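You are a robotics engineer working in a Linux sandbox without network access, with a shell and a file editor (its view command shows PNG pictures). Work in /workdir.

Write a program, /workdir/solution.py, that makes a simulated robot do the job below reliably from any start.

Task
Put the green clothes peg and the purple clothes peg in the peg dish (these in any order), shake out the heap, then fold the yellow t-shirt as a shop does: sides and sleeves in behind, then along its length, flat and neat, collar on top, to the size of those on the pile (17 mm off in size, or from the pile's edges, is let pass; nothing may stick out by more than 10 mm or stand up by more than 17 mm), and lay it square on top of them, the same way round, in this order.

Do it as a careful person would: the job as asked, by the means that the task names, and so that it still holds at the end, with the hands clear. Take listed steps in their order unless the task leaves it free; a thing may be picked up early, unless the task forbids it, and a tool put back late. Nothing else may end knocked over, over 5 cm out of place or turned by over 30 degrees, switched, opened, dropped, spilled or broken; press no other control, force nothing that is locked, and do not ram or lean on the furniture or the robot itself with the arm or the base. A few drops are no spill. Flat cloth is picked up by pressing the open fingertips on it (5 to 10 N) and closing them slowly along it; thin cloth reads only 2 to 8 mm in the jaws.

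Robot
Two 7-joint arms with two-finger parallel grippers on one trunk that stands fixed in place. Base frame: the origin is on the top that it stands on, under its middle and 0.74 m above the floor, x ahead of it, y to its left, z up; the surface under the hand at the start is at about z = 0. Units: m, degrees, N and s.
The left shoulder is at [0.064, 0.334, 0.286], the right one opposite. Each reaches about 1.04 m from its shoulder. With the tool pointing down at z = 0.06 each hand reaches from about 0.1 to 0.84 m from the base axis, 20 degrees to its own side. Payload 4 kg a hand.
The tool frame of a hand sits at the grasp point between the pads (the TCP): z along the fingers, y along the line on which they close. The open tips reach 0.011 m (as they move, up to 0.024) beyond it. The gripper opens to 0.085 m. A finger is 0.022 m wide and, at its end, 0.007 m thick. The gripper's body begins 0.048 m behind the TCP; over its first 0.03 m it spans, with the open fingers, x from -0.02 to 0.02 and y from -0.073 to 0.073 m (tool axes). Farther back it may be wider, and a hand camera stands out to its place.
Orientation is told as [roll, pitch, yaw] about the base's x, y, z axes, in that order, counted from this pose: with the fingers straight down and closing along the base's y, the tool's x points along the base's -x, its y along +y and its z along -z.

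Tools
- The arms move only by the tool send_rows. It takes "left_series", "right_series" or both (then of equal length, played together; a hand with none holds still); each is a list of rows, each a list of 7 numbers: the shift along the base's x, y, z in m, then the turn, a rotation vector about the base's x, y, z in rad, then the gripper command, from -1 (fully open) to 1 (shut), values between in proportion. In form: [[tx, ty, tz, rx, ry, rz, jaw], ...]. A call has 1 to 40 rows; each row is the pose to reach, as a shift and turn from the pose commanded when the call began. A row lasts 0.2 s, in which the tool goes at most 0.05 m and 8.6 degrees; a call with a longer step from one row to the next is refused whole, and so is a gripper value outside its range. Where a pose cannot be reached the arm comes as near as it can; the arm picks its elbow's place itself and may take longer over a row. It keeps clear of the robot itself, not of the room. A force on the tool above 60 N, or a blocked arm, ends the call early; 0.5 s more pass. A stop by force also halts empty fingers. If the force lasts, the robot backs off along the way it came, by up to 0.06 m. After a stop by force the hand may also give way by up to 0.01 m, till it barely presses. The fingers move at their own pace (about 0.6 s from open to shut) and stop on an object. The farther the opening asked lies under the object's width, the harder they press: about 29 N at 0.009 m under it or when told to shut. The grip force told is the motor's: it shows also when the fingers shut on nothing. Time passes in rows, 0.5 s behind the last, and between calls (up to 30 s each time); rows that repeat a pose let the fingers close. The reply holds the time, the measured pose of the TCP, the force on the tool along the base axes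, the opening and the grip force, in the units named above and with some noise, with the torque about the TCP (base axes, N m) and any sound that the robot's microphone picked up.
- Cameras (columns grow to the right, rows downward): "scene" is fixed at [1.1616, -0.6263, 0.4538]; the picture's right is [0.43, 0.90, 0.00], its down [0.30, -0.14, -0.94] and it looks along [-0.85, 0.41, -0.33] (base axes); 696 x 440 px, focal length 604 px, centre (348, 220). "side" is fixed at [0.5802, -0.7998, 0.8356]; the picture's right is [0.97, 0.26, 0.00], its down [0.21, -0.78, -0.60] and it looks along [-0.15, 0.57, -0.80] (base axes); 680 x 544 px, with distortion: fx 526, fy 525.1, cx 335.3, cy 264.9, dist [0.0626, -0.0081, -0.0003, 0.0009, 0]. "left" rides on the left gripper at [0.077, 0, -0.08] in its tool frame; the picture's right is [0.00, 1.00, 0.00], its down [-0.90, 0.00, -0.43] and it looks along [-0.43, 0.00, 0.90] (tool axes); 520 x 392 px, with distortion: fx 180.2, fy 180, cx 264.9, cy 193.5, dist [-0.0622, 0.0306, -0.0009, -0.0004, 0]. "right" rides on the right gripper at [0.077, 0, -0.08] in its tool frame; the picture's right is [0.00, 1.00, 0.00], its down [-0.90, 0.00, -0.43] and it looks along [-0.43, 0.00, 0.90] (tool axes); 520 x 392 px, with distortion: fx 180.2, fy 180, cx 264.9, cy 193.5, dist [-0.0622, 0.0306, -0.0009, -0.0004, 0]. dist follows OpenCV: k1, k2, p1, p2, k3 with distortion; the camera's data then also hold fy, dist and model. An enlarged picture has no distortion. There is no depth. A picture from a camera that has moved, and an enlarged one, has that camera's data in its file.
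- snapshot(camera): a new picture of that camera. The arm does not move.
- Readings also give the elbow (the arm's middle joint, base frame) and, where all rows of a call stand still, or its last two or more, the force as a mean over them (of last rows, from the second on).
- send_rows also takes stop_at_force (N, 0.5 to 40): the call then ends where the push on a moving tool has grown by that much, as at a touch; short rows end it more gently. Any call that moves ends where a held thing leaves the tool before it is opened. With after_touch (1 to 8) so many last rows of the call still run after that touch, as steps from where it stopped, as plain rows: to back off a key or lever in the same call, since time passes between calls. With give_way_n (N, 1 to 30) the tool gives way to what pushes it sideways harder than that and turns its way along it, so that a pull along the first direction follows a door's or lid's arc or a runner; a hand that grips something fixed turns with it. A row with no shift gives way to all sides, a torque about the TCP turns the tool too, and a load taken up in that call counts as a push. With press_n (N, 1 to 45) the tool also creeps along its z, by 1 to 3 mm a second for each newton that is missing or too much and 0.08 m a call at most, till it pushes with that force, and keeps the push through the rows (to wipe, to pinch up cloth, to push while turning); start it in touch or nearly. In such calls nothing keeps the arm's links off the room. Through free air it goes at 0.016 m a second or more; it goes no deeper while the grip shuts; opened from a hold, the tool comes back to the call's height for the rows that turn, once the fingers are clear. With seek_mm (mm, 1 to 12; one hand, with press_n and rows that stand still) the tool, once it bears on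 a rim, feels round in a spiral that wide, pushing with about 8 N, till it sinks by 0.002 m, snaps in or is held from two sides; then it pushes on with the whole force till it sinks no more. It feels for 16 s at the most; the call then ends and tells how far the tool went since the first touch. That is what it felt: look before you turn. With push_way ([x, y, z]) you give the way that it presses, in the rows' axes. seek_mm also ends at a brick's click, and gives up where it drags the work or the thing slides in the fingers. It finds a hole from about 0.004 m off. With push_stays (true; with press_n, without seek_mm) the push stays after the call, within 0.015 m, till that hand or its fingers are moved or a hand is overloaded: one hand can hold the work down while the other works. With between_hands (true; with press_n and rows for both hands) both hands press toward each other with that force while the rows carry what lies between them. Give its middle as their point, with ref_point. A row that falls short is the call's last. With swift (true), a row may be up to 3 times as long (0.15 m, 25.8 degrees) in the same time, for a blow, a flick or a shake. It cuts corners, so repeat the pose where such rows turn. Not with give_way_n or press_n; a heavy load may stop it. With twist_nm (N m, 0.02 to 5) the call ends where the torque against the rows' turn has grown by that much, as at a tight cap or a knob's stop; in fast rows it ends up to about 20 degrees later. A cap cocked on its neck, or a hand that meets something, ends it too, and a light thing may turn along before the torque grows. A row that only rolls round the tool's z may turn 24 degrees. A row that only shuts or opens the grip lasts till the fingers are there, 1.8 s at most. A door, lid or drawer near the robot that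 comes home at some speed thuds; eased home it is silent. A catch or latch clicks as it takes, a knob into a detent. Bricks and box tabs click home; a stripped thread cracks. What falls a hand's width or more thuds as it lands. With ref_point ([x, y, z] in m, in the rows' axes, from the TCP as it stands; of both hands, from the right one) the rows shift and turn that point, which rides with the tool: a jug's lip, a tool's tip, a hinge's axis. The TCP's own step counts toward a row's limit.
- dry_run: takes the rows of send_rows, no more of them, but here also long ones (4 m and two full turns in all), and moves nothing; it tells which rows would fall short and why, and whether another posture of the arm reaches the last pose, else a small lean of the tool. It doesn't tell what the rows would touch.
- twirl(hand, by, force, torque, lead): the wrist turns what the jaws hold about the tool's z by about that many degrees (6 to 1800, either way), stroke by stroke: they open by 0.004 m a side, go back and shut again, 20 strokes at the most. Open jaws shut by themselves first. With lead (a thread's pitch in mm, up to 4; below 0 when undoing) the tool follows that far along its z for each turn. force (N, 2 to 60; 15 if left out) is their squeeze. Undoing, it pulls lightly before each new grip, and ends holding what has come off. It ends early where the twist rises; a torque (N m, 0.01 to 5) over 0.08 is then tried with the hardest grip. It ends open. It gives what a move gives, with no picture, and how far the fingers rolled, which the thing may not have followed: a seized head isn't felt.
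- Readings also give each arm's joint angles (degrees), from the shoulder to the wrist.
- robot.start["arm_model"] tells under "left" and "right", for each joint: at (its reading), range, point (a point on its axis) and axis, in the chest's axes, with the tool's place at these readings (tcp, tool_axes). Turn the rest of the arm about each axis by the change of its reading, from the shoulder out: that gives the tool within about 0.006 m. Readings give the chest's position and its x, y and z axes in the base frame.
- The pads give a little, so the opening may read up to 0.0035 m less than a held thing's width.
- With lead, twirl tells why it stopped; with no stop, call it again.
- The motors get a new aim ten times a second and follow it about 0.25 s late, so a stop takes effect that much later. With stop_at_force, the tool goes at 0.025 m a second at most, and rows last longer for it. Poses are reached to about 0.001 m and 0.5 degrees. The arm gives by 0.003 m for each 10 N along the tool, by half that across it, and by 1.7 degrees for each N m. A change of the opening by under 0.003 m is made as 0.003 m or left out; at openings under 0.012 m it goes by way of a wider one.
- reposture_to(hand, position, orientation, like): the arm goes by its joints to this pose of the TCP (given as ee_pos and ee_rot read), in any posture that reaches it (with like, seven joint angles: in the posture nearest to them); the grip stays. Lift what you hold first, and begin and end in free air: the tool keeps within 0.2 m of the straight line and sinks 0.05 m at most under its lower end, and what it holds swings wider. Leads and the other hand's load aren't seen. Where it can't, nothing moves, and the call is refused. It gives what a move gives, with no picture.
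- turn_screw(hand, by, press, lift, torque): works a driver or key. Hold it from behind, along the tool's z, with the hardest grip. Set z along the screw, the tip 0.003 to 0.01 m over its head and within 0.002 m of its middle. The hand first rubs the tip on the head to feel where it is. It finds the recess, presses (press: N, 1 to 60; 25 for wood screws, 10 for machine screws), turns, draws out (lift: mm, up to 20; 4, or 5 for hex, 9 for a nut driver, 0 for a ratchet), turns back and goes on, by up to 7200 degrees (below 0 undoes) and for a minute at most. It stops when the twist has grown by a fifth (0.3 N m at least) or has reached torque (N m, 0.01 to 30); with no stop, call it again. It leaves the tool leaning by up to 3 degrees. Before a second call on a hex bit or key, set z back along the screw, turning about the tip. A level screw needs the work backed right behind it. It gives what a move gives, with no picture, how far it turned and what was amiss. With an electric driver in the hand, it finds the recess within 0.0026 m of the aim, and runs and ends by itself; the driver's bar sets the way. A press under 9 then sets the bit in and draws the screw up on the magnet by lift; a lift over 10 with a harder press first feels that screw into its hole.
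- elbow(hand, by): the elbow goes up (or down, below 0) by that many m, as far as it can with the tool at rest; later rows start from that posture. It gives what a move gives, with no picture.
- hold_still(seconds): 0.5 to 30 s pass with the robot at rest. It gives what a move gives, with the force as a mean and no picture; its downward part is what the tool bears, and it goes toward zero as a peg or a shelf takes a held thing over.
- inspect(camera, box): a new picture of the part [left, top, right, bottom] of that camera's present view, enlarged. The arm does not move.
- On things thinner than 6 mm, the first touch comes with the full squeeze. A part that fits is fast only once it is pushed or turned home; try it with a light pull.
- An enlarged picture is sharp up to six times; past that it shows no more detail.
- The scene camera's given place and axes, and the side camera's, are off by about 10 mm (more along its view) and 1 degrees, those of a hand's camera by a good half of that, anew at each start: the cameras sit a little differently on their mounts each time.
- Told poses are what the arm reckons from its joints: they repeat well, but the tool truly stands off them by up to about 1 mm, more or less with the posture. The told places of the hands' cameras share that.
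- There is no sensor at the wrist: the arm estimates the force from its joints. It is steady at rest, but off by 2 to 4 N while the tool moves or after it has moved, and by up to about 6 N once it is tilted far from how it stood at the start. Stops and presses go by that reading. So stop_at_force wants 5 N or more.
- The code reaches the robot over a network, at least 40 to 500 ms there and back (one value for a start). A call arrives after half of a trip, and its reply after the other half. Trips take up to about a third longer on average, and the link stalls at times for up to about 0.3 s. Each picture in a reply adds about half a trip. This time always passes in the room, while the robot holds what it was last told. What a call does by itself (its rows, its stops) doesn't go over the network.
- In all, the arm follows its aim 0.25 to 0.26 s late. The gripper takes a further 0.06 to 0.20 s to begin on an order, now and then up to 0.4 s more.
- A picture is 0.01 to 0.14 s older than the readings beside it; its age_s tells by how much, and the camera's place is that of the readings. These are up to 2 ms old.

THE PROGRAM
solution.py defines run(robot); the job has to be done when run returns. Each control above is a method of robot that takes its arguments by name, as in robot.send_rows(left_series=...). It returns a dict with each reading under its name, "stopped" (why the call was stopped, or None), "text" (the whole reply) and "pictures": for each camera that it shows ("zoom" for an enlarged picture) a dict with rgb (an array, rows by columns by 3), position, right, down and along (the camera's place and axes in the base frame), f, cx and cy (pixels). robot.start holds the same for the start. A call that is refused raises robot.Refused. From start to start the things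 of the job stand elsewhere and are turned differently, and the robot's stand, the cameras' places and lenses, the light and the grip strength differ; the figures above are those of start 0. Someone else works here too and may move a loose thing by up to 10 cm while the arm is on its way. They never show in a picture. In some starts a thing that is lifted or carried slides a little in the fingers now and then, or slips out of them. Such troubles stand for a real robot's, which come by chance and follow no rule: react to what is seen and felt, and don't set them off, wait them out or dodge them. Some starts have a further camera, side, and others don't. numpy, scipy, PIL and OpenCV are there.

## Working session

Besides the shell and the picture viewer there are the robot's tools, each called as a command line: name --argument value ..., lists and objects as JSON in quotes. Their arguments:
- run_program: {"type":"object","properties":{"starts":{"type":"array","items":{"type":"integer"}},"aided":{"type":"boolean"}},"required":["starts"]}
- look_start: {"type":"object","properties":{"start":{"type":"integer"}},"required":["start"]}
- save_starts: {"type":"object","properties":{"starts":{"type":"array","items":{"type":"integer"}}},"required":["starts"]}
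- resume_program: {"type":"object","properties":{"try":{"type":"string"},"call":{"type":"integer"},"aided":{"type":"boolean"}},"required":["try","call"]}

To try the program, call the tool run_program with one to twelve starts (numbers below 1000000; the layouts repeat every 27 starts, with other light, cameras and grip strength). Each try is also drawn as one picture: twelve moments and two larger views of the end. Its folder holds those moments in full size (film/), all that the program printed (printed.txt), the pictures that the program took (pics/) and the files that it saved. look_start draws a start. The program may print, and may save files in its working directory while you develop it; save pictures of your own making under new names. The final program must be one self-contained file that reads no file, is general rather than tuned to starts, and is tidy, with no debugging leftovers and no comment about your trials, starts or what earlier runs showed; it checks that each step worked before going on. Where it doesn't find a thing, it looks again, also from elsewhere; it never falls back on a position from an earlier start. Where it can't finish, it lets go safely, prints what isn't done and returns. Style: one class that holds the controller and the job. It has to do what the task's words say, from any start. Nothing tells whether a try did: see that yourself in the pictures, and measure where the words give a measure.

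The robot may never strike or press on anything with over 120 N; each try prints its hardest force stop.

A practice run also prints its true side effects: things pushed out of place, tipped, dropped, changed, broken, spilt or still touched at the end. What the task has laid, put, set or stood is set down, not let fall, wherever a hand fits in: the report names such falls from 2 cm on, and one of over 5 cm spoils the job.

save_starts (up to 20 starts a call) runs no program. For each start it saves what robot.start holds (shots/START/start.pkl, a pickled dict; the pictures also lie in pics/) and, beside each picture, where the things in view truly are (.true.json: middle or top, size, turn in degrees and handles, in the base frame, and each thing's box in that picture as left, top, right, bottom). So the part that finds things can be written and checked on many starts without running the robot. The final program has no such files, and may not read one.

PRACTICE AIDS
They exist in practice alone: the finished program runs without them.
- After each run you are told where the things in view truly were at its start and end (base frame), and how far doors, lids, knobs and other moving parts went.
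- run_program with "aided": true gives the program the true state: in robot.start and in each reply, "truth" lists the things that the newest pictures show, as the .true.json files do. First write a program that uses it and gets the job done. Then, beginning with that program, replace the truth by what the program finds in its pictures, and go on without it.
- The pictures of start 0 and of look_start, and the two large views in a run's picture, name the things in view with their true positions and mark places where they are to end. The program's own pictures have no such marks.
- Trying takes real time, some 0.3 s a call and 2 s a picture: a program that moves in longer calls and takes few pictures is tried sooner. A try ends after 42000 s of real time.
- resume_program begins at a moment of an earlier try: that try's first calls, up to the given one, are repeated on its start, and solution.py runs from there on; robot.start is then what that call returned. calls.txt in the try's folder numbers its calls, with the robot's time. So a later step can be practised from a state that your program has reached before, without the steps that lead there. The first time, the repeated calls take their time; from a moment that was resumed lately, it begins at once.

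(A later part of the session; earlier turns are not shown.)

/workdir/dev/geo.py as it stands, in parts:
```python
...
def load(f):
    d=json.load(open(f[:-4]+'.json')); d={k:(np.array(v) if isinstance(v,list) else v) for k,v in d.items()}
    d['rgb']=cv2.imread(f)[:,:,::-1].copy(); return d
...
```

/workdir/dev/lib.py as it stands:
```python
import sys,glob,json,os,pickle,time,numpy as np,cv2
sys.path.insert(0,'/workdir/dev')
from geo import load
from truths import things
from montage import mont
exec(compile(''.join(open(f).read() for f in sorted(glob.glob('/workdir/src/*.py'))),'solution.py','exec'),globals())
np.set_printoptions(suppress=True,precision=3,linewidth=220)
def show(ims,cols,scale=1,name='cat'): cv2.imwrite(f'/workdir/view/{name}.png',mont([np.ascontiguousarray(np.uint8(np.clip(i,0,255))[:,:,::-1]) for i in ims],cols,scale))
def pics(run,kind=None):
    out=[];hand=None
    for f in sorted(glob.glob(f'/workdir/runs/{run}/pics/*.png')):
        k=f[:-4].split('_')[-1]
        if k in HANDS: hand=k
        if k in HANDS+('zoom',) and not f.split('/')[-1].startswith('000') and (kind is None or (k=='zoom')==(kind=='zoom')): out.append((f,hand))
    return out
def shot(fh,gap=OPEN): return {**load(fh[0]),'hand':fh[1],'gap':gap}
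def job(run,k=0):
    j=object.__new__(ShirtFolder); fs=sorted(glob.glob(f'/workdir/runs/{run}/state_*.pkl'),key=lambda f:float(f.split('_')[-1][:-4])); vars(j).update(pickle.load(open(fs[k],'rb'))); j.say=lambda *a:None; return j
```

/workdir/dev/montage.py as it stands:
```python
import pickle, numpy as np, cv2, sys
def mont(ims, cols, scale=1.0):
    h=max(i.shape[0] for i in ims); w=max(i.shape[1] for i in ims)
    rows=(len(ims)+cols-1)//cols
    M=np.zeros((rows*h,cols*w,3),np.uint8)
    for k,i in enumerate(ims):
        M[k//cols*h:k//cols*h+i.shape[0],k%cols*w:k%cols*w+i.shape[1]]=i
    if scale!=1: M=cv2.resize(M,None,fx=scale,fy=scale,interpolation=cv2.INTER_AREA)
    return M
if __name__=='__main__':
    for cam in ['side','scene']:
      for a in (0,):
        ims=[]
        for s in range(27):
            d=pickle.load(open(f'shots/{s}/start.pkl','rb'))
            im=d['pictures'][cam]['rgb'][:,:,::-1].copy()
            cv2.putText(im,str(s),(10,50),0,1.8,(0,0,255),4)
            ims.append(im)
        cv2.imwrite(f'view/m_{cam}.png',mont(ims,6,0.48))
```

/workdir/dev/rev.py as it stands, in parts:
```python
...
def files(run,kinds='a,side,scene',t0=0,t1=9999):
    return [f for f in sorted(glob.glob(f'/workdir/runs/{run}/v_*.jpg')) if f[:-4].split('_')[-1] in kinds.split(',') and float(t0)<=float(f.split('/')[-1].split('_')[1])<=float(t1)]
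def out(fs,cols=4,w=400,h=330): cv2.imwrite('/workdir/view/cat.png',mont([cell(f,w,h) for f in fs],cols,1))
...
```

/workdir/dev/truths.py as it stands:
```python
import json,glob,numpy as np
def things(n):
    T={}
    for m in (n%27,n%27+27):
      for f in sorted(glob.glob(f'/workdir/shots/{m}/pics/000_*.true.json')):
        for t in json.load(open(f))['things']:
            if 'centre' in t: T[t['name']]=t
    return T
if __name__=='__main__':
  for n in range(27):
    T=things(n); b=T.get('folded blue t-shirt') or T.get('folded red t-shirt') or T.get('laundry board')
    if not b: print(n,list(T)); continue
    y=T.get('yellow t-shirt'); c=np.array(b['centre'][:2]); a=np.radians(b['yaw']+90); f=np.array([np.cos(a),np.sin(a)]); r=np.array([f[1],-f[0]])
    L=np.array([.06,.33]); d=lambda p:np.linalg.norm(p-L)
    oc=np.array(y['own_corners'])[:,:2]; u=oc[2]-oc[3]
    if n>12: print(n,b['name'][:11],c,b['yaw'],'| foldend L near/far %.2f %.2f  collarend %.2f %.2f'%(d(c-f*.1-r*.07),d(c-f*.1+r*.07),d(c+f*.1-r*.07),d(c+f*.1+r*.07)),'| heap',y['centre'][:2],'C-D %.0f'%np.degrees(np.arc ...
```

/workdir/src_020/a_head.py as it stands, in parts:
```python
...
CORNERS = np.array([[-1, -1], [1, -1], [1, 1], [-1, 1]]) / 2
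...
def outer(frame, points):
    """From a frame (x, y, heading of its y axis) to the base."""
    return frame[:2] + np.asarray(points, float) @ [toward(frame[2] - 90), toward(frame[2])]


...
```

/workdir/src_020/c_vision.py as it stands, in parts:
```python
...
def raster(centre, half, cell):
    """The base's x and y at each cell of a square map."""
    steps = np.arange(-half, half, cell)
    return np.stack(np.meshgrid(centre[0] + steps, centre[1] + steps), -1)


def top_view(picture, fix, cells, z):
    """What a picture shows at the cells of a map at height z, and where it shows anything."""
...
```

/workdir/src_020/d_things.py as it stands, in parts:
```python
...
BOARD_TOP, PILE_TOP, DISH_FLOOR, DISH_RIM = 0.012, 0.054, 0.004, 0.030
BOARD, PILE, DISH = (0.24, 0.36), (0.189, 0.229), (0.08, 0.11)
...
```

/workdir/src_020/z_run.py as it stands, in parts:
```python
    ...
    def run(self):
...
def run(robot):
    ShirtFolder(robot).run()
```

```bash
cd /workdir && for s in 107 75 33 50 41 51; do echo == $s; grep -E "thick|placed|packet|folded|strip" runs/020_start$s/log.txt | cut -c1-260; done; ls runs/020_start107; cat dev/lg | head -30
```

```text
== 107
[4376s t=419.7] strip 0.00018823007888391652 0.44392333077275953 0.22992333077275953
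[4746s t=451.6] folded [-0.0962  0.2257] [0.102  0.4414]
[4791s t=456.5] packet [ 0.2005  0.0175 48.5394] [0.1981 0.2156] 3.2176412831179446
[6821s t=559.4] placed [ 0.0142 -0.0042 -0.0002 -0.0056] True [[-96, -100, -107, -109, -111, -110], [90, 88, 87, 87, 94, 94]] [-0.1111 -0.1148] [0.0949 0.1089]
[6836s t=565.3]    thickness 2 r [0.357, -0.045, 0.295, 7.745, -2.002, 165.507, 0.085] F[-0.9, 0.4, -0.1] g0.0848 J[36, 13, -16, 92, 11, 72, -69]
[6844s t=566.5] thick 0.022 0.031999999999999994 [[0.055, -0.009]]
[6976s t=581.5] placed [ 0.0142 -0.0041 -0.0003 -0.0063] True [[-95, -101, -108, -109, -110, -110], [90, 89, 87, 87, 94, 95]] [-0.1109 -0.1153] [0.0954 0.1082]
[6992s t=587.7]    thickness 2 r [0.357, -0.045, 0.295, 7.745, -2.002, 165.507, 0.085] F[-2.0, 0.2, -0.3] g0.0848 J[39, 12, -12, 93, 10, 71, -69]
[7000s t=588.9] thick 0.023 0.030999999999999993 []
== 75
[4671s t=441.1] strip 5.9334999503200655e-05 0.43398837937290324 0.21998837937290325
[5063s t=468.8] folded [-0.0955  0.226 ] [0.0999 0.4372]
[5080s t=473.8] packet [  0.1489   0.2686 -15.492 ] [0.1954 0.2112] 1.6781024688388297
[6786s t=536.8] placed [-0.0025 -0.0012  0.0008  0.003 ] True [[-91, -92, -91, -93, -92, -90], [92, 92, 91, 93, 95, 96]] [-0.0931 -0.1176] [0.0962 0.1175]
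[6801s t=542.0]    thickness 2 r [0.31, -0.08, 0.295, 7.684, 2.226, 196.156, 0.085] F[-1.0, 0.2, -0.5] g0.0851 J[26, 3, -24, 104, 6, 66, -35]
[6809s t=543.1] thick 0.023 0.029999999999999992 []
== 33
[4624s t=443.8] strip -4.346086710193916e-05 0.44440723346759775 0.23040723346759776
[5100s t=482.3] folded [-0.0949  0.2254] [0.1049 0.4404]
[5122s t=489.7] packet [  0.6279   0.169  191.2059] [0.1999 0.215 ] 1.806576415724348
[7163s t=574.0] placed [ 0.0062 -0.0112  0.0044  0.0004] True [[-96, -98, -102, -103, -101, -100], [85, 83, 84, 84, 80, 78]] [-0.1033 -0.1196] [0.0857 0.1149]
[7185s t=582.8]    thickness 2 r [0.377, -0.066, 0.295, 7.988, -0.438, 176.86, 0.085] F[-0.2, 0.5, -0.5] g0.0853 J[32, 11, -14, 94, 9, 69, -52]
[7197s t=584.2] thick 0.025 0.031999999999999994 [[-0.008, -0.024], [0.042, 0.025]]
[7429s t=604.8] placed [ 0.007  -0.0113  0.0048 -0.0007] True [[-96, -98, -102, -103, -101, -101], [85, 83, 83, 83, 80, 78]] [-0.1038 -0.1198] [0.0859 0.1138]
[7446s t=613.7]    thickness 2 r [0.377, -0.066, 0.295, 7.988, -0.438, 176.86, 0.085] F[0.1, -0.6, 0.5] g0.0853 J[34, 11, -12, 94, 9, 69, -52]
[7455s t=615.2] thick 0.025 0.031999999999999994 [[-0.017, -0.027]]
[7560s t=631.7] placed [ 0.0069 -0.0108  0.0045  0.    ] True [[-95, -97, -102, -103, -102, -101], [86, 83, 84, 84, 81, 78]] [-0.1034 -0.1198] [0.0864 0.1145]
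[7577s t=640.5]    thickness 2 r [0.377, -0.066, 0.295, 7.988, -0.438, 176.86, 0.085] F[-0.8, 0.8, -0.1] g0.0853 J[32, 11, -14, 94, 9, 69, -52]
[7588s t=641.9] thick 0.025 0.030999999999999993 []
== 50
[4132s t=363.1] strip -0.00057135798126627 0.44295086181732807 0.22895086181732807
[4494s t=392.8] folded [-0.0953  0.2258] [0.0962 0.443 ]
[4511s t=397.3] packet [ 0.2167  0.0471 18.6156] [0.1915 0.2172] 2.1636003488230964
[6491s t=477.6] placed [-0.0094  0.0137  0.0011  0.0078] True [[-85, -85, -84, -84, -85, -81], [93, 96, 103, 109, 113, 112]] [-0.0858 -0.1189] [0.1138 0.1223]
[6508s t=482.5]    thickness 2 r [0.419, -0.053, 0.295, 7.979, -0.58, 175.842, 0.085] F[0.7, 2.0, 0.4] g0.0849 J[33, 16, -10, 88, 9, 70, -50]
[6517s t=483.6] thick 0.023 0.032999999999999995 [[-0.055, 0.02], [0.053, -0.016]]
[6788s t=500.7] placed [-0.0093  0.0134  0.0025  0.0071] True [[-88, -86, -84, -84, -85, -80], [94, 97, 103, 109, 112, 112]] [-0.0882 -0.1193] [0.1131 0.1216]
[6804s t=505.6]    thickness 2 r [0.419, -0.053, 0.295, 7.979, -0.58, 175.842, 0.085] F[0.8, 2.1, 0.6] g0.0852 J[32, 16, -11, 88, 9, 70, -51]
[6812s t=506.7] thick 0.023 0.030999999999999993 []
== 41
[3950s t=341.1] strip 0.0008543578450117498 0.4396094926683913 0.22560949266839128
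[4330s t=369.6] folded [-0.0948  0.2264] [0.0965 0.4411]
[4345s t=374.1] packet [  0.2681   0.191  308.3332] [0.1913 0.2147] 1.6572700680962786
[5935s t=438.4] placed [-0.0026 -0.0024  0.0094 -0.0066] True [[-96, -95, -92, -90, -89, -87], [89, 90, 92, 93, 93, 88]] [-0.0977 -0.1265] [0.094  0.1079]
[5954s t=444.0]    thickness 2 l [0.52, 0.271, 0.295, 4.562, 6.572, 235.23, 0.085] F[0.0, -0.6, -0.4] g0.0852 J[18, 19, 9, 84, 4, 73, -66]
[5963s t=445.1] thick 0.022 0.033999999999999996 [[-0.046, -0.034]]
[6145s t=460.9] placed [-0.0009 -0.0027  0.0093 -0.0069] True [[-97, -97, -92, -93, -90, -87], [88, 90, 92, 93, 93, 88]] [-0.0979 -0.1262] [0.0939 0.1076]
[6162s t=465.6]    thickness 2 l [0.52, 0.271, 0.295, 4.562, 6.572, 235.23, 0.085] F[-0.6, 0.4, -1.2] g0.0852 J[19, 19, 10, 84, 4, 73, -66]
[6171s t=466.7] thick 0.022 0.031999999999999994 [[-0.028, 0.009]]
[6338s t=482.6] placed [-0.0021 -0.0024  0.0093 -0.0062] True [[-98, -96, -92, -92, -90, -86], [89, 91, 92, 93, 93, 88]] [-0.0986 -0.126 ] [0.0938 0.1083]
[6357s t=487.5]    thickness 2 l [0.52, 0.271, 0.295, 4.562, 6.572, 235.23, 0.085] F[1.4, -0.8, -0.2] g0.0852 J[19, 19, 10, 84, 3, 73, -65]
[6365s t=488.6] thick 0.024 0.031999999999999994 [[-0.043, -0.033], [-0.029, 0.026], [0.047, -0.041]]
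== 51
[4560s t=446.0] strip 0.0001384840170511737 0.4412818200519047 0.2272818200519047
[5028s t=483.6] folded [-0.098   0.2268] [0.0974 0.4404]
[5052s t=492.1] packet [  0.5276   0.1561 222.515 ] [0.1954 0.2137] 2.1480920537930497
[7257s t=572.5] placed [ 0.0018 -0.0058  0.0058 -0.0068] True [[-92, -94, -95, -96, -100, -99], [91, 89, 88, 87, 89, 87]] [-0.1005 -0.1214] [0.092  0.1077]
[7280s t=581.2]    thickness 2 l [0.545, 0.318, 0.295, 5.844, 5.463, 223.07, 0.085] F[0.9, 0.5, 0.6] g0.0852 J[11, 20, 8, 82, 2, 72, -47]
[7292s t=582.6] thick 0.025 0.038 [[-0.042, -0.029], [-0.07, -0.022], [-0.038, 0.03], [0.048, -0.028], [-0.003, -0.015]]
[7695s t=614.4] placed [ 0.0013 -0.0055  0.0071 -0.0074] True [[-91, -92, -93, -96, -100, -99], [90, 90, 88, 88, 89, 87]] [-0.1001 -0.1226] [0.0917 0.1071]
[7710s t=623.0]    thickness 2 l [0.545, 0.318, 0.295, 5.844, 5.463, 223.07, 0.085] F[1.2, -1.7, 0.5] g0.0852 J[10, 20, 8, 82, 3, 72, -47]
[7719s t=624.4] thick 0.024 0.034999999999999996 [[-0.042, -0.042], [-0.066, -0.031]]
[7914s t=644.4] placed [ 0.0016 -0.006   0.0078 -0.0076] True [[-93, -93, -94, -96, -99, -99], [90, 90, 88, 88, 89, 87]] [-0.1    -0.1229] [0.0914 0.1069]
[7932s t=652.9]    thickness 2 l [0.545, 0.318, 0.295, 5.844, 5.463, 223.07, 0.085] F[1.4, -0.7, 0.4] g0.0852 J[11, 20, 8, 82, 2, 71, -46]
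[7941s t=654.4] thick 0.023 0.032999999999999995 [[-0.036, 0.041]]
calls.txt
film
film.png
log.txt
pics
printed.txt
solution.py
state_185.pkl
state_234.pkl
state_283.pkl
state_325.pkl
state_360.pkl
state_389.pkl
state_420.pkl
state_452.pkl
state_456.pkl
state_559.pkl
state_582.pkl
state_72.pkl
stereo_0566.5.pkl
stereo_0588.9.pkl
v_0185.0_a.jpg
v_0185.0_scene.jpg
v_0185.0_side.jpg
v_0220.9_scene.jpg
v_0220.9_side.jpg
v_0234.0_a.jpg
v_0234.0_scene.jpg
v_0234.0_side.jpg
v_0267.0_scene.jpg
v_0267.0_side.jpg
v_0282.9_a.jpg
v_0282.9_scene.jpg
v_0282.9_side.jpg
v_0324.9_a.jpg
v_0324.9_scene.jpg
v_0324.9_side.jpg
v_0359.9_a.jpg
v_0359.9_scene.jpg
v_0359.9_side.jpg
v_0388.7_a.jpg
v_0388.7_scene.jpg
v_0388.7_side.jpg
v_0419.7_a.jpg
v_0419.7_scene.jpg
v_0419.7_side.jpg
v_0451.6_a.jpg
v_0451.6_scene.jpg
v_0451.6_side.jpg
v_0518.8_scene.jpg
v_0518.8_side.jpg
v_0559.4_a.jpg
v_0559.4_scene.jpg
v_0559.4_side.jpg
v_0581.5_a.jpg
v_0581.5_scene.jpg
v_0581.5_side.jpg
#!/bin/bash
for r in "$@"; do echo "== $r"; grep -E -v '^\[[0-9]*s t=[0-9.]*\]    ' /workdir/runs/$r/log.txt | grep -E -v 'TRUTH|sites|calibr|survey|counter|\] (dish|pegs|put|pile)' | sed 's/array//g; s/  */ /g' | cut -c1-${W:-210}; grep SHORT /workdir/runs/$r/log.txt | sed 's/  */ /g' | cut -c1-420; done
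```

View /workdir/runs/020_start107/film.png

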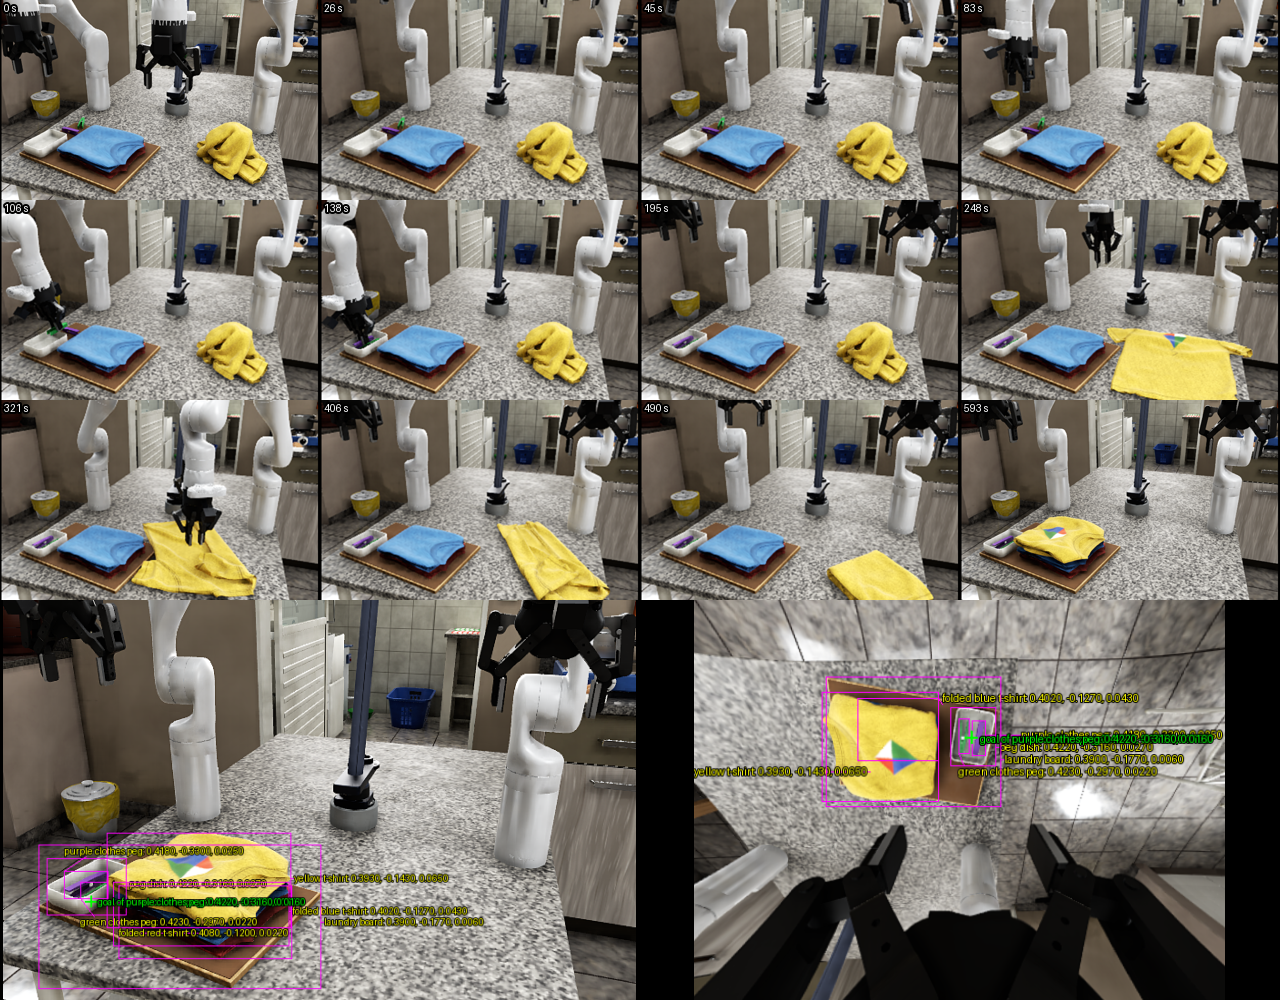

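```bash
cd /workdir/dev && cat rev.py | head -50; cat fin.py | head -40; cat relief.py
```

```text
"""rev.py run [kinds] [from] [to]: montage of the dev pictures of a try"""
import sys,glob,cv2,numpy as np
sys.path.insert(0,'/workdir/dev')
from montage import mont
def cell(f,w=400,h=330):
    im=cv2.imread(f)
    if f.endswith('_a.jpg'):
        b,g,r=np.moveaxis(np.int32(im),2,0); red=cv2.erode(np.uint8((b<.55*g)&(g>.66*r)&(g>50)),np.ones((9,9)))>0; y,x=np.nonzero(red)
        if len(x): cx,cy=(x.min()+x.max())//2,(y.min()+y.max())//2; r=max(np.ptp(x),np.ptp(y))//2+40; im=cv2.getRectSubPix(im,(int(2*r*w/h),int(2*r)),(float(cx),float(cy)))
    k=min(w/im.shape[1],h/im.shape[0]); im=cv2.resize(im,None,fx=k,fy=k,interpolation=cv2.INTER_AREA); out=np.zeros((h,w,3),'u1'); out[:im.shape[0],:im.shape[1]]=im[:h,:w]
    cv2.putText(out,f.split('/')[-2].split('start')[1]+' '+f.split('/')[-1][2:-4],(3,14),0,.5,(255,255,255),1); return out
def files(run,kinds='a,side,scene',t0=0,t1=9999):
    return [f for f in sorted(glob.glob(f'/workdir/runs/{run}/v_*.jpg')) if f[:-4].split('_')[-1] in kinds.split(',') and float(t0)<=float(f.split('/')[-1].split('_')[1])<=float(t1)]
def out(fs,cols=4,w=400,h=330): cv2.imwrite('/workdir/view/cat.png',mont([cell(f,w,h) for f in fs],cols,1))
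if __name__=='__main__':
    fs=[f for r in sys.argv[1].split(',') for f in files(r,*sys.argv[2:])]; print(len(fs)); out(fs,5 if len(fs)>16 else 4,*((360,300) if len(fs)>16 else (400,330)))
"""fin.py run...: true final corners of the yellow shirt in the true pile's frame"""
from lib import *
import ast,re
fr=lambda t:np.array([*t['centre'][:2],t['yaw']+90])
for run in sys.argv[1:]:
    n=int(run.split('start')[1]); L=[l for l in open(f'/workdir/runs/{run}/log.txt') if 'TRUTH' in l]
    if not L: continue
    d=ast.literal_eval(L[-1][L[-1].index('{'):]); p=things(n%27).get('folded blue t-shirt'); F=fr(p) if p else job(run,-1).pile
    I=lambda k:np.int32(np.round(inner(F,np.array(d[k])[...,:2])*1000)).tolist()
    print(run,'centre',I('centre'),'corners',I('corners'),'own',I('own_corners'),'neck',I('neck'),'top',d['top_z'],p and p['size'])
from lib import *
def work(f):
    pics,fix,outline,pile,z=pickle.load(open(f,'rb'))
    if z<.05: return None
    cells=raster(pile,.15,.001); H=relief(pics,fix,cells,PILE_TOP+np.arange(0,.055,.001))[::3,::3]-PILE_TOP; P=cells[::3,::3].reshape(-1,2); ins=depth_in(outline,P)>.029
    im=cv2.applyColorMap(np.uint8(np.clip(H/0.05,0,1)*255),cv2.COLORMAP_TURBO)[:,:,::-1].copy(); im[~ins.reshape(H.shape)]//=3; im=cv2.resize(im,(220,220)); h=H.ravel()[ins]
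    for p in humps(P[ins],h,THICK): cv2.circle(im,np.int32((p-cells[0,0])/.3*220),3,(0,0,0),-1)
    cv2.putText(im,f.split('start')[-1][:-6].replace('/stereo_',' '),(3,14),0,.5,(255,255,255),1); cv2.putText(im,'%.0f/%.0f/%.0f'%(np.median(h)*1e3,np.percentile(h,98)*1e3,h.max()*1e3),(3,214),0,.6,(255,255,255),2)
    return cv2.copyMakeBorder(im,2,2,2,2,0)
if __name__=='__main__':
    from multiprocessing import Pool
    show([r for r in Pool(2).map(work,sorted(sum((glob.glob('/workdir/runs/'+a+'/stereo*') for a in sys.argv[1:]),[])),1) if r is not None],7,1)
```

```bash
cd /workdir/dev && cat lib.py | head -60; sed -n 1,60p ../src/y_dev.py; grep -n "def view" -A22 ../src/e_job.py; grep -n "def relief" -A30 ../src/c_vision.py
```

```text
import sys,glob,json,os,pickle,time,numpy as np,cv2
sys.path.insert(0,'/workdir/dev')
from geo import load
from truths import things
from montage import mont
exec(compile(''.join(open(f).read() for f in sorted(glob.glob('/workdir/src/*.py'))),'solution.py','exec'),globals())
np.set_printoptions(suppress=True,precision=3,linewidth=220)
def show(ims,cols,scale=1,name='cat'): cv2.imwrite(f'/workdir/view/{name}.png',mont([np.ascontiguousarray(np.uint8(np.clip(i,0,255))[:,:,::-1]) for i in ims],cols,scale))
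def pics(run,kind=None):
    out=[];hand=None
    for f in sorted(glob.glob(f'/workdir/runs/{run}/pics/*.png')):
        k=f[:-4].split('_')[-1]
        if k in HANDS: hand=k
        if k in HANDS+('zoom',) and not f.split('/')[-1].startswith('000') and (kind is None or (k=='zoom')==(kind=='zoom')): out.append((f,hand))
    return out
def shot(fh,gap=OPEN): return {**load(fh[0]),'hand':fh[1],'gap':gap}
def job(run,k=0):
    j=object.__new__(ShirtFolder); fs=sorted(glob.glob(f'/workdir/runs/{run}/state_*.pkl'),key=lambda f:float(f.split('_')[-1][:-4])); vars(j).update(pickle.load(open(fs[k],'rb'))); j.say=lambda *a:None; return j

    def dev_start(self):  # DEV
        import time, os  # DEV
        self.t0, self.log, self.clock = time.time(), open('log.txt', 'w'), time.time  # DEV
        np.set_printoptions(suppress=True, precision=4, linewidth=250, legacy='1.25')  # DEV
        try: self.number = int(os.getcwd().split('start')[-1])  # DEV
        except ValueError: self.number = 0  # DEV
        self.variant = self.number // 27 % 6  # DEV
        self.has_side = 'side' in self.robot.start['pictures']  # DEV
        self.cams = {k: {a: b for a, b in v.items() if a != 'rgb'} for k, v in self.robot.start['pictures'].items() if k in ('side', 'scene')}  # DEV
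    def knob(self, name, default):  # DEV
        return KNOBS[name][self.variant] if name in KNOBS else default  # DEV
    def say(self, *words):  # DEV
        print(f"[{self.clock() - self.t0:.0f}s t={self.reading['time']}]", *words, file=self.log, flush=True)  # DEV
    def say_move(self, hands, short, n):  # DEV
        r = self.reading; import inspect  # DEV
        self.say('  ', inspect.stack()[2].function, n, *[f"{h[0]} {np.round(self.at[h], 3).tolist()} F{r[h + '_wrist_force']} g{r[h + '_finger_gap']} J{np.int32(r[h + '_joint angles']).tolist()}" for h in hands], *([ 'SHORT', (r['stopped'] or '')[:160], [r[h + '_ee_pos'] for h in hands], [l[:250] for l in r['text'].split('\n') if 'reach' in l or 'angles' in l]] if short else []))  # DEV
    def keep(self):  # DEV
        import pickle  # DEV
        pickle.dump({k: v for k, v in vars(self).items() if k not in ('robot', 'reading', 'log', 'clock', 't0', 'drawn', 'last')}, open(f"state_{self.reading['time']:.0f}.pkl", 'wb'))  # DEV
    def dev_shot(self, point, size, names=('side', 'scene')):  # DEV
        for name, c in self.cams.items():  # DEV
            if name not in names: continue  # DEV
            ray = (np.array(point) - c['position']) @ np.array([c['right'], c['down'], c['along']]).T  # DEV
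            u, v, h = c['cx'] + c['f'] * ray[0] / ray[2], c['cy'] + c['f'] * ray[1] / ray[2], c['f'] * size / 2 / ray[2]  # DEV
            box = np.clip([u - h, v - 0.8 * h, u + h, v + 0.8 * h], 0, [2 * c['cx'] - 25, 2 * c['cy'] - 25] * 2)  # DEV
            try: r = self.robot.inspect(camera=name, box=[int(k) for k in box])  # DEV
            except self.robot.Refused as e: self.say('no shot', e); continue  # DEV
            cv2.imwrite(f"v_{self.reading['time']:06.1f}_{name}.jpg", r['pictures']['zoom']['rgb'][..., ::-1])  # DEV
            truth = [t for t in r.get('truth') or [] if 'yellow' in str(t.get('name'))]  # DEV
            if truth and name == 'scene': self.say('TRUTH', {k: v for k, v in truth[0].items() if k not in ('name', 'box', 'boxes')})  # DEV
    def dev_view(self, colour, cells, outline):  # DEV
        self.drawn = np.ascontiguousarray(np.uint8(np.clip(colour * 110, 0, 255))[..., ::-1]), cells[0, 0], f"v_{self.reading['time']:06.1f}_a.jpg"; self.outline = outline  # DEV
        cv2.polylines(self.drawn[0], [np.int32((outline - cells[0, 0]) * 1000)], True, (0, 0, 255), 1); cv2.imwrite(self.drawn[2], self.drawn[0][::-1])  # DEV
        self.dev_shot([*self.places['yellow'], 0.03], 0.1 + np.ptp(outline, axis=0).max())  # DEV
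    def dev_frame(self, frame, edge):  # DEV
        cv2.polylines(self.drawn[0], [np.int32((outer(frame, edge) - self.drawn[1]) * 1000)], True, (255, 255, 0), 1); cv2.imwrite(self.drawn[2], self.drawn[0][::-1])  # DEV
    def dev_stereo(self, z):  # DEV
        import pickle  # DEV
        hand = self.last['hand']; cells = raster(self.places['yellow'], 0.2 if z > 0.015 else 0.28, 0.002); p = self.at[hand]  # DEV
        way = min((-1, 1), key=lambda k: arm_model(hand, changed(p, k * 0.07 * tool_axes(p)[:, 1])[None])[0][0])  # DEV
        self.move([{hand: changed(p, way * 0.07 * tool_axes(p)[:, 1])}])  # DEV
        pickle.dump(([self.last, self.picture(hand, cells, z)], self.fix[hand], self.outline, self.pile, z), open(f"stereo_{self.reading['time']:06.1f}.pkl", 'wb'))  # DEV
153:    def view(self, picture, cells, z):
154-        colour, seen = top_view(picture, self.fix[picture['hand']], cells, z)
155-        return colour / self.grey[picture['hand']], seen
156-
157-    def look(self, centre, half, z=0.0):
158-        """A picture from above of everything within `half` of a place."""
159-        point, found = np.array([*centre[:2], z]), []
160-        for hand in HANDS:
161-            poses, cost, balls = viewpoints(hand, point, np.clip(half / 0.56, 0.24, 0.56))
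162-            cost += np.abs(poses[:, 5] - self.at[hand][5]) / 3000 + np.linalg.norm(poses[:, :2] - self.at[hand][:2], axis=1) / 20
163-            found.append((cost.min(), {hand: poses[cost.argmin()]}))
164-        goal = min(found, key=lambda option: option[0])[1]
165-        (hand, p), = goal.items()
166-        self.go({**goal, **self.parked([goal, {hand: changed(p, z=p[2] / 2)}])})
167-        return self.picture(hand, raster(centre, half, 0.002), z)
168-
169-    def on_counter(self, points, margin=0.0):
170-        return box_distance(self.counter, self.counter_size, points) < -margin
171-
172-    def survey(self):
173-        """Looks over the whole counter: calibrates the cameras and notes roughly where the things are."""
174-        self.say('survey')  # DEV
175-        shots, cells = [], raster((0.35, 0), 0.85, 0.002)
120:def relief(pictures, fix, cells, levels):
121-    """At each cell of a map, the level at which the grain of two pictures from one camera agrees best."""
122-    agree = [blur(np.multiply(*(grain(*top_view(picture, fix, cells, z)) for picture in pictures)), 6) for z in levels]
123-    return ndimage.median_filter(levels[ndimage.gaussian_filter1d(agree, 1, axis=0).argmax(0)], 19)
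124-
125-
126-def humps(points, height, level):
127-    """The five highest points that stand above a level and lie a finger's width apart."""
128-    found, height = [], height.copy()
129-    while height.max() > level and len(found) < 5:
130-        top = points[height == height.max()]
131-        found.append(top[len(top) // 2])
132-        height[np.linalg.norm(points - found[-1], axis=1) < 0.025] = 0
133-    return found
134-
135-
136-def tinted(colour, name):
137-    """Where a top view, balanced so that the counter is grey, has this colour."""
138-    r, g, b = np.moveaxis(blur(colour, 0.7) + 0.02, 2, 0)
139-    return {'yellow': (b < g * np.clip(0.22 + 0.37 * g, 0.55, 0.8)) & (g > r * (0.45 + 0.5 * b / g)) & (g < 1.12 * r) & (g > 0.22),
140-            'blue': (r < 0.62 * b) & (g > 1.25 * r) & (b > 1.1 * g) & (b > 0.2),
141-            'green': (r < 0.7 * g) & (b < 0.8 * g) & (g > 0.25),
142-            'purple': (g < 0.68 * b) & (r > 1.2 * g) & (r < 0.95 * b) & (b > 0.25),
143-            'red': (g < 0.5 * r) & (b < 0.55 * r) & (r > 0.3)}[name]
144-
145-
146-def straighten(frame, points, band):
147-    """Frame and size of a four-sided patch: its y axis midway between the long sides, its origin in the middle."""
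148-    for _ in range(3):
149-        x, y = inner(frame, points).T
150-        levels = np.linspace(*(y.min() + np.ptp(y) * np.array(band)), 12)
```

```bash
cd /workdir && cat src/d_things.py
```

```text
# ---------------------------------------------------------------- the things

BOARD_TOP, PILE_TOP, DISH_FLOOR, DISH_RIM = 0.012, 0.054, 0.004, 0.030
BOARD, PILE, DISH = (0.24, 0.36), (0.189, 0.229), (0.08, 0.11)
BOARD_UNDER_PILE = (-0.002, -0.049, -1.4)       # the board's frame in that of the pile on its end
PEGS = ('green', 'purple')
FEET = np.array([[0, 0], [0.06, 0.33], [0.06, -0.33]])      # where the robot stands on the counter


def mirrored(half):
    return np.vstack([half, np.array(half)[::-1] * [-1, 1]])


def along(polygon, step):
    """Points about `step` apart along a line of points."""
    run = np.r_[0, np.cumsum(np.linalg.norm(np.diff(polygon, axis=0), axis=1))]
    return np.transpose([np.interp(np.arange(0, run[-1], step), run, values) for values in np.transpose(polygon)])


# The edge of the shirt lying flat, from the middle of its hem, and of the shirt drawn out by its cuffs.
SHIRT = along(mirrored([(0, 0), (0.155, 0), (0.16, 0.255), (0.20, 0.255), (0.245, 0.325), (0.135, 0.40), (0.05, 0.44), (0, 0.43)]), 0.01)
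DRAPED = along(mirrored([(0, -0.035), (0.235, -0.035), (0.235, 0.02), (0.17, 0.07), (0.17, 0.31), (0, 0.31)]), 0.01)
HEM, LENGTH = 0.31, 0.44
CREASE, WAIST = 0.088, 0.226    # the sides are folded in at x = -CREASE and CREASE, the hem is folded up at y = WAIST
PACKET = along(mirrored([(0, WAIST), (0.092, WAIST), (0.092, LENGTH), (0, LENGTH)]), 0.01)
THICK = 0.031                   # where the folded shirt is thicker than this, it is patted down
INSET, DEEP = 0.024, 0.044      # how much a pinch gathers from an edge of the cloth, and from the fold of the packet


def folded_in(*sides):
    """The shirt's edge when these sides (-1 left, 1 right) are folded in."""
    return np.clip(SHIRT, (-CREASE if -1 in sides else -1, 0), (CREASE if 1 in sides else 1, 1))


# A step of the work, in the shirt's frame: the shirt's edge, the two grips (x, y, heading into the cloth),
# a point of the crease if it is a fold, the planner's cost for it where it is easy, and, if the shirt is drawn
# out on the counter, how far apart the hands are, how far it hangs down from them and how high they lift it.
Step = namedtuple('Step', 'edge grips crease usual hang', defaults=[None])
DRAPE = Step(DRAPED, [(0.145, 0.27, 180), (-0.145, 0.27, 180)], None, 0, (0.468, 0.30, 0.42))
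LAY = Step(SHIRT * [1, 1.07], [(-0.141, INSET, 0), (0.141, INSET, 0)], None, 0.3, (HEM - 0.024, LENGTH - INSET, 0.47))
DOUBLE = Step(folded_in(-1, 1), [(-0.073, 0.022, 0), (0.073, 0.022, 0)], (0, WAIST), 0.4)
STACK = Step(PACKET, [(-0.062, WAIST + DEEP, 0), (0.062, WAIST + DEEP, 0)], None, 1.5)


def steps_from(first):
    """The steps from the flat shirt to the pile when this side is folded in first."""
    return [Step(edge, [(side * 0.135, 0.014, side * 90), (side * 0.213, 0.313, side * 90)], (side * CREASE, 0), 0.1)
            for side, edge in ((first, SHIRT), (-first, folded_in(first)))] + [DOUBLE, STACK]


# ---------------------------------------------------------------- the shirt's outline


def outline_of(mask, cells):
    """Points 2 mm apart round a patch, anticlockwise."""
    contour = max(cv2.findContours(np.uint8(mask), cv2.RETR_EXTERNAL, cv2.CHAIN_APPROX_NONE)[0], key=len)[:, 0]
    points = along(ndimage.gaussian_filter1d(cells[contour[:, 1], contour[:, 0]], 1.5, axis=0, mode='wrap'), 0.002)
    return points if cv2.contourArea(np.float32(points), True) > 0 else points[::-1]


def depth_in(polygon, points):
    """How far points lie inside a polygon; below 0 outside."""
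    polygon = np.float32(polygon * 1000)
    return np.array([cv2.pointPolygonTest(polygon, (x * 1000, y * 1000), True) for x, y in points]) / 1000


def corners_of(outline, reach=16):
    """Indices of an outline's convex corners, and its inner angle everywhere."""
    angle = (heading((np.roll(outline, reach, 0) - outline).T) - heading((np.roll(outline, -reach, 0) - outline).T)) % 360
    return np.flatnonzero((angle == ndimage.minimum_filter1d(angle, 2 * reach + 1, mode='wrap')) & (angle < 140)), angle


def seam_strength(edge, colour, cells):
    """How clearly a dark line of stitches runs a finger's width inside a stretch of outline."""
    inward = toward(heading((edge[10:] - edge[:-10]).T) + 90).T
    spots = edge[5:-5, None] + inward[:, None] * np.arange(0.003, 0.028, 0.001)[:, None]
    shade = cv2.remap(np.float32(np.log(colour[..., :2].mean(2) + 0.05)), np.float32((spots - cells[0, 0]) * 1000), None, cv2.INTER_LINEAR)
    shade = ndimage.uniform_filter1d(shade, 15, axis=0)
    return np.median((np.minimum(shade[:, :-8], shade[:, 8:]) - shade[:, 4:-4]).max(1))


def find_hem(outline, colour, cells):
    """The stretch of outline between two corners that is as long, straight and stitched as the hem, or None."""
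    corners, angle = corners_of(outline)
    best = 1.3, None
    for i, j in itertools.permutations(corners, 2):
        edge = np.roll(outline, -i, 0)[:(j - i) % len(outline) + 1]
        length, span = 0.002 * len(edge), np.linalg.norm(edge[-1] - edge[0])
        if span > 0.18 and length < HEM + 0.07:
            cost = (abs(length - HEM - 0.004) / 0.03 + (length - span) / 0.05 + (abs(angle[i] - 90) + abs(angle[j] - 90)) / 80
                    + max(1.2 - 20 * seam_strength(edge, colour, cells), 0))
            DEBUG.append((round(cost, 2), round(length, 3), round(span, 3), int(angle[i]), int(angle[j]), round(float(seam_strength(edge, colour, cells)), 3)))  # DEV
            best = min(best, (cost, edge), key=lambda found: found[0])
    return best[1]


def fit_edges(outline, start, points):
    """The frame near `start` in which points lie best on an outline."""
    def placed(values):
        return moved(start, *(values - 1) * [0.1, 0.1, 30])
    return placed(least_squares(lambda values: depth_in(outline, outer(placed(values), points)), np.ones(3),
                                loss='cauchy', f_scale=0.004, diff_step=0.004).x)


def fit_shirt(outline):
    """The frame in which the flat shirt fits an outline best."""
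    tries = [moved(np.array([*outline.mean(0), angle]), *-SHIRT.mean(0)) for angle in range(0, 360, 10)]
    return fit_edges(outline, min(tries, key=lambda frame: np.abs(depth_in(outline, outer(frame, SHIRT))).mean()), body_of(SHIRT))


def body_of(edge):
    return edge[np.abs(edge[:, 0]) < 0.165]


def sides_of(outline, frame, low, high):
    """x of an outline's left and right side at levels from low to high."""
    x, y = inner(frame, outline).T
    return np.array([np.percentile(x[np.abs(y - level) < 0.006], (0, 100)) for level in np.linspace(low, high, 12)
                     if y.min() < level < y.max()])


def stretch_between(outline, a, b):
    """The outline from its corner nearest a to its corner nearest b."""
    corners = corners_of(outline)[0]
    i, j = (corners[np.linalg.norm(outline[corners] - point, axis=1).argmin()] for point in (a, b))
    return np.roll(outline, -i, 0)[:(j - i) % len(outline) + 1]


def edge_grip(outline, point, inward, inset=INSET):
    """The frame `inset` inside the outline's edge, on the line through a point; its y axis points into the cloth."""
    frame = np.array([*point[:2], inward])
    x, y = inner(frame, outline).T
    near = (np.abs(x) < 0.004) & (np.abs(y) < 0.05)
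    return moved(frame, 0, (y[near].min() if near.any() else 0) + inset)


def hem_grips(outline, hem):
    """Grips on the hem's left and right corner, as seen looking into the cloth."""
    return [edge_grip(outline, hem[k], heading(b - a) + 90) for k, a, b in ((7, hem[4], hem[30]), (-8, hem[-31], hem[-5]))]


def tip_grips(outline, rank=0, held=()):
    """Grips on two corners of the outline that lie far apart and were not just held, the one farther from the robot first."""
    def merit(pair):
        return np.linalg.norm(pair[0] - pair[1]) - 0.15 * sum(any(np.linalg.norm(point - place) < 0.09 for place in held) for point in pair)

    corners = outline[corners_of(outline, 8)[0]]
    pairs = sorted(itertools.combinations(corners if len(corners) > 1 else outline[::20], 2), key=merit, reverse=True)
    a, b = sorted(pairs[rank % len(pairs)], key=lambda point: -np.linalg.norm(point))
    grips = []
    for tip, other in (a, b), (b, a):
        close = outline[np.linalg.norm(outline - tip, axis=1) < 0.03]
        grips.append(edge_grip(outline, close.mean(0), heading(other - tip), INSET + 0.004))
    return grips


# ---------------------------------------------------------------- ways of the fingertips with cloth


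def pair_track(grips, middle, turn, span, z):
    """Poses for two hands that took these grips, with the line between them turned, moved and `span` long."""
    line = toward(heading(grips[1][:2] - grips[0][:2]) + turn)
    return [pose(middle + line * side * span / 2, z, grip[2] + turn) for side, grip in zip((-1, 1), grips)]


def lay_tracks(grips, site, span, drop, height):
    """Lifts cloth by two grips and draws it out down the y axis of a site, the first grip on the left."""
    middle, gap = (grips[0][:2] + grips[1][:2]) / 2, np.linalg.norm(grips[1][:2] - grips[0][:2])
    turn = wrap(site[2] - 90 - heading(grips[1][:2] - grips[0][:2]))
    top = outer(site, (0, drop + 0.04))
    steps = [(middle + (top - middle) * k, turn * k, gap, z) for k, z in ((0, 0), (0.1, 0.5 * height), (0.5, height), (1, height))]
    steps += [(outer(site, (0, y)), turn, span, z)
              for y, z in ((drop + 0.04, height), (drop + 0.04, drop + 0.03), (0.6 * drop, 0.57 * drop), (0.04, 0.025), (0, 0.005), (-0.035, 0.005))]
    return list(zip(*[pair_track(grips, *step) for step in steps]))


def fold_tracks(grips, crease):
    """Carries each grip over in an arc to its mirror image in the crease through a point."""
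    tracks = []
    for grip in grips:
        reach = 2 * inner(grip, crease)[1]
        z, rise = np.interp(reach, [0.15, 0.22], [0.009, 0.016]), np.interp(reach, [0.3, 0.4], [0.375, 0.31]) * reach
        tracks.append([pose(outer(grip, (0, reach * k)), z * max(k, 0) + rise * up, grip[2], 0, -toward(grip[2]) * lean)
                       for k, up, lean in ((-0.02 / reach, 0, 0), (0.17, 0.72, 0), (0.5, 1, 0), (0.85, 0.62, 10), (1, 0, 15))])
    return tracks


def side_grips(outline, shirt, side):
    """Grips on the hem corner and on the cuff of one side (-1 left, 1 right) of a shirt that lies flat."""
    x, y = inner(shirt, outline).T
    corner, cuff = (side * x - y).argmax(), (side * x - np.maximum(0.24 - y, 0) + 0.1 * y).argmax()
    return [edge_grip(outline, outer(shirt, (x[k], y[k] + shift)), shirt[2] + side * 90, inset)
            for k, shift, inset in ((corner, 0.014, 0.02), (cuff, -0.012, INSET))]


def end_grips(outline, shirt, step, inset):
    """The grips of a step on the end away from the collar."""
    y = inner(shirt, outline)[:, 1].min()
    return [edge_grip(outline, outer(shirt, (grip[0], y)), shirt[2], inset) for grip in step.grips]


def hang_tracks(grips, goal, turn):
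    """Lifts the folded shirt by its fold till it hangs, turns it, and lays it down the other way up, collar first.

    The middle between the grips ends at `goal`.
    """
    start = np.mean(grips, 0)
    end = np.array([*goal, start[2] + turn])
    lifted, over = moved(start, 0, 0.13), moved(end, 0, -0.175)
    steps = [(moved(start, 0, -0.01), 0, 0), (moved(start, 0, 0.045), 0.1, 0), (lifted, 0.21, 0)]
    steps += [(lifted + (over - lifted) * k, 0.285, 0) for k in np.linspace(0.2, 1, 2 + int(abs(turn) / 25))]
    steps += [(moved(end, 0, -y), PILE_TOP + z, lean) for y, z, lean in
              ((0.163, 0.19, 0), (0.121, 0.166, 5), (0.066, 0.128, 12), (0.025, 0.071, 20), (0.005, 0.029, 25), (0, 0.008, 25))]
    return [[pose(outer(frame, inner(start, grip[:2])), z, frame[2], 0, -toward(frame[2]) * lean) for frame, z, lean in steps]
            for grip in grips]


def set_back(path):
    """The path with the fingertips set back against their lean, since cloth leaves them the way they point."""
    def offset(p, first):
        across, first_across = p[3:5] @ toward(p[5]), first[3:5] @ toward(first[5])
        return 0.0003 * (p[3:5] - across * toward(p[5])) + 0.0002 * (across - first_across) * toward(p[5])

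    return path[:1] + [{hand: changed(p, xy=p[:2] - offset(p, path[0][hand])) for hand, p in poses.items()} for poses in path[1:]]


def slide_frames(edge, frame, goal):
    """Frames through which the shirt passes when it is moved straight to a goal and turned about its middle."""
    middle = edge.mean(0)
    a, b = moved(frame, *middle), moved(goal, *middle)
    return [moved(a + (b - a) * k, *-middle) for k in np.linspace(0, 1, 3 + int(abs(b[2] - a[2]) / 20))]


def slide_tracks(edge, frames, floor=0.0):
    """Presses on the shirt and takes it through these frames: the packet under one open hand, else under two shut ones."""
    spots, z, gap = ([PACKET.mean(0)], 0.004, OPEN) if edge is PACKET else ([(0, 0.07), (0, 0.31)], 0.0005, 0)
    return [[pose(outer(frame, spot), floor + z, frame[2] + 90, gap) for frame in frames] for spot in spots]
```

```bash
cd /workdir/dev && cat > ends.py <<'E'
"""ends.py glob...: last stereo picture of each run from above in the pile's frame, with pile (cyan) and +17 mm (red)"""
from lib import *
def work(run):
    fs=sorted(glob.glob(run+'/stereo*'))
    if not fs: return None
    pics,fix,outline,pile,z=pickle.load(open(fs[-1],'rb'))
    g=raster((0,0),.16,.0007); cells=outer(pile,g.reshape(-1,2)).reshape(g.shape)
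    c,seen=top_view(pics[0],fix,cells,PILE_TOP+.015); im=np.ascontiguousarray(np.uint8(np.clip(c/np.percentile(c,99)*255,0,255)))
    P=lambda q:np.int32((q-g[0,0])/.0007)
    for m,col in((0,(0,255,255)),(.017,(255,0,0))): cv2.polylines(im,[P(CORNERS*(np.array(PILE)+2*m))],True,col,1)
    im=np.ascontiguousarray(im[::-1]); cv2.putText(im,run.split('/')[-1],(3,14),0,.5,(255,255,255),1); return im
if __name__=='__main__':
    show([r for r in map(work,sorted(sum((glob.glob('/workdir/runs/'+a) for a in sys.argv[1:]),[]))) if r is not None],3,1)
E
python3 ends.py '020_*'; cp ../view/cat.png ../view/ends.png; python3 - <<'E'
import sys; sys.path.insert(0,'/workdir/dev')
import rev,glob
fs=[]
for r in sorted(glob.glob('/workdir/runs/020_*')):
    n=r.split('/')[-1]
    fs+=[rev.files(n,'scene')[-1]]
    s=rev.files(n,'side'); fs+=s[-1:] if s else [rev.files(n,'a')[-1]]
rev.out(fs,4,420,340)
E
```

```text
(no output)
```

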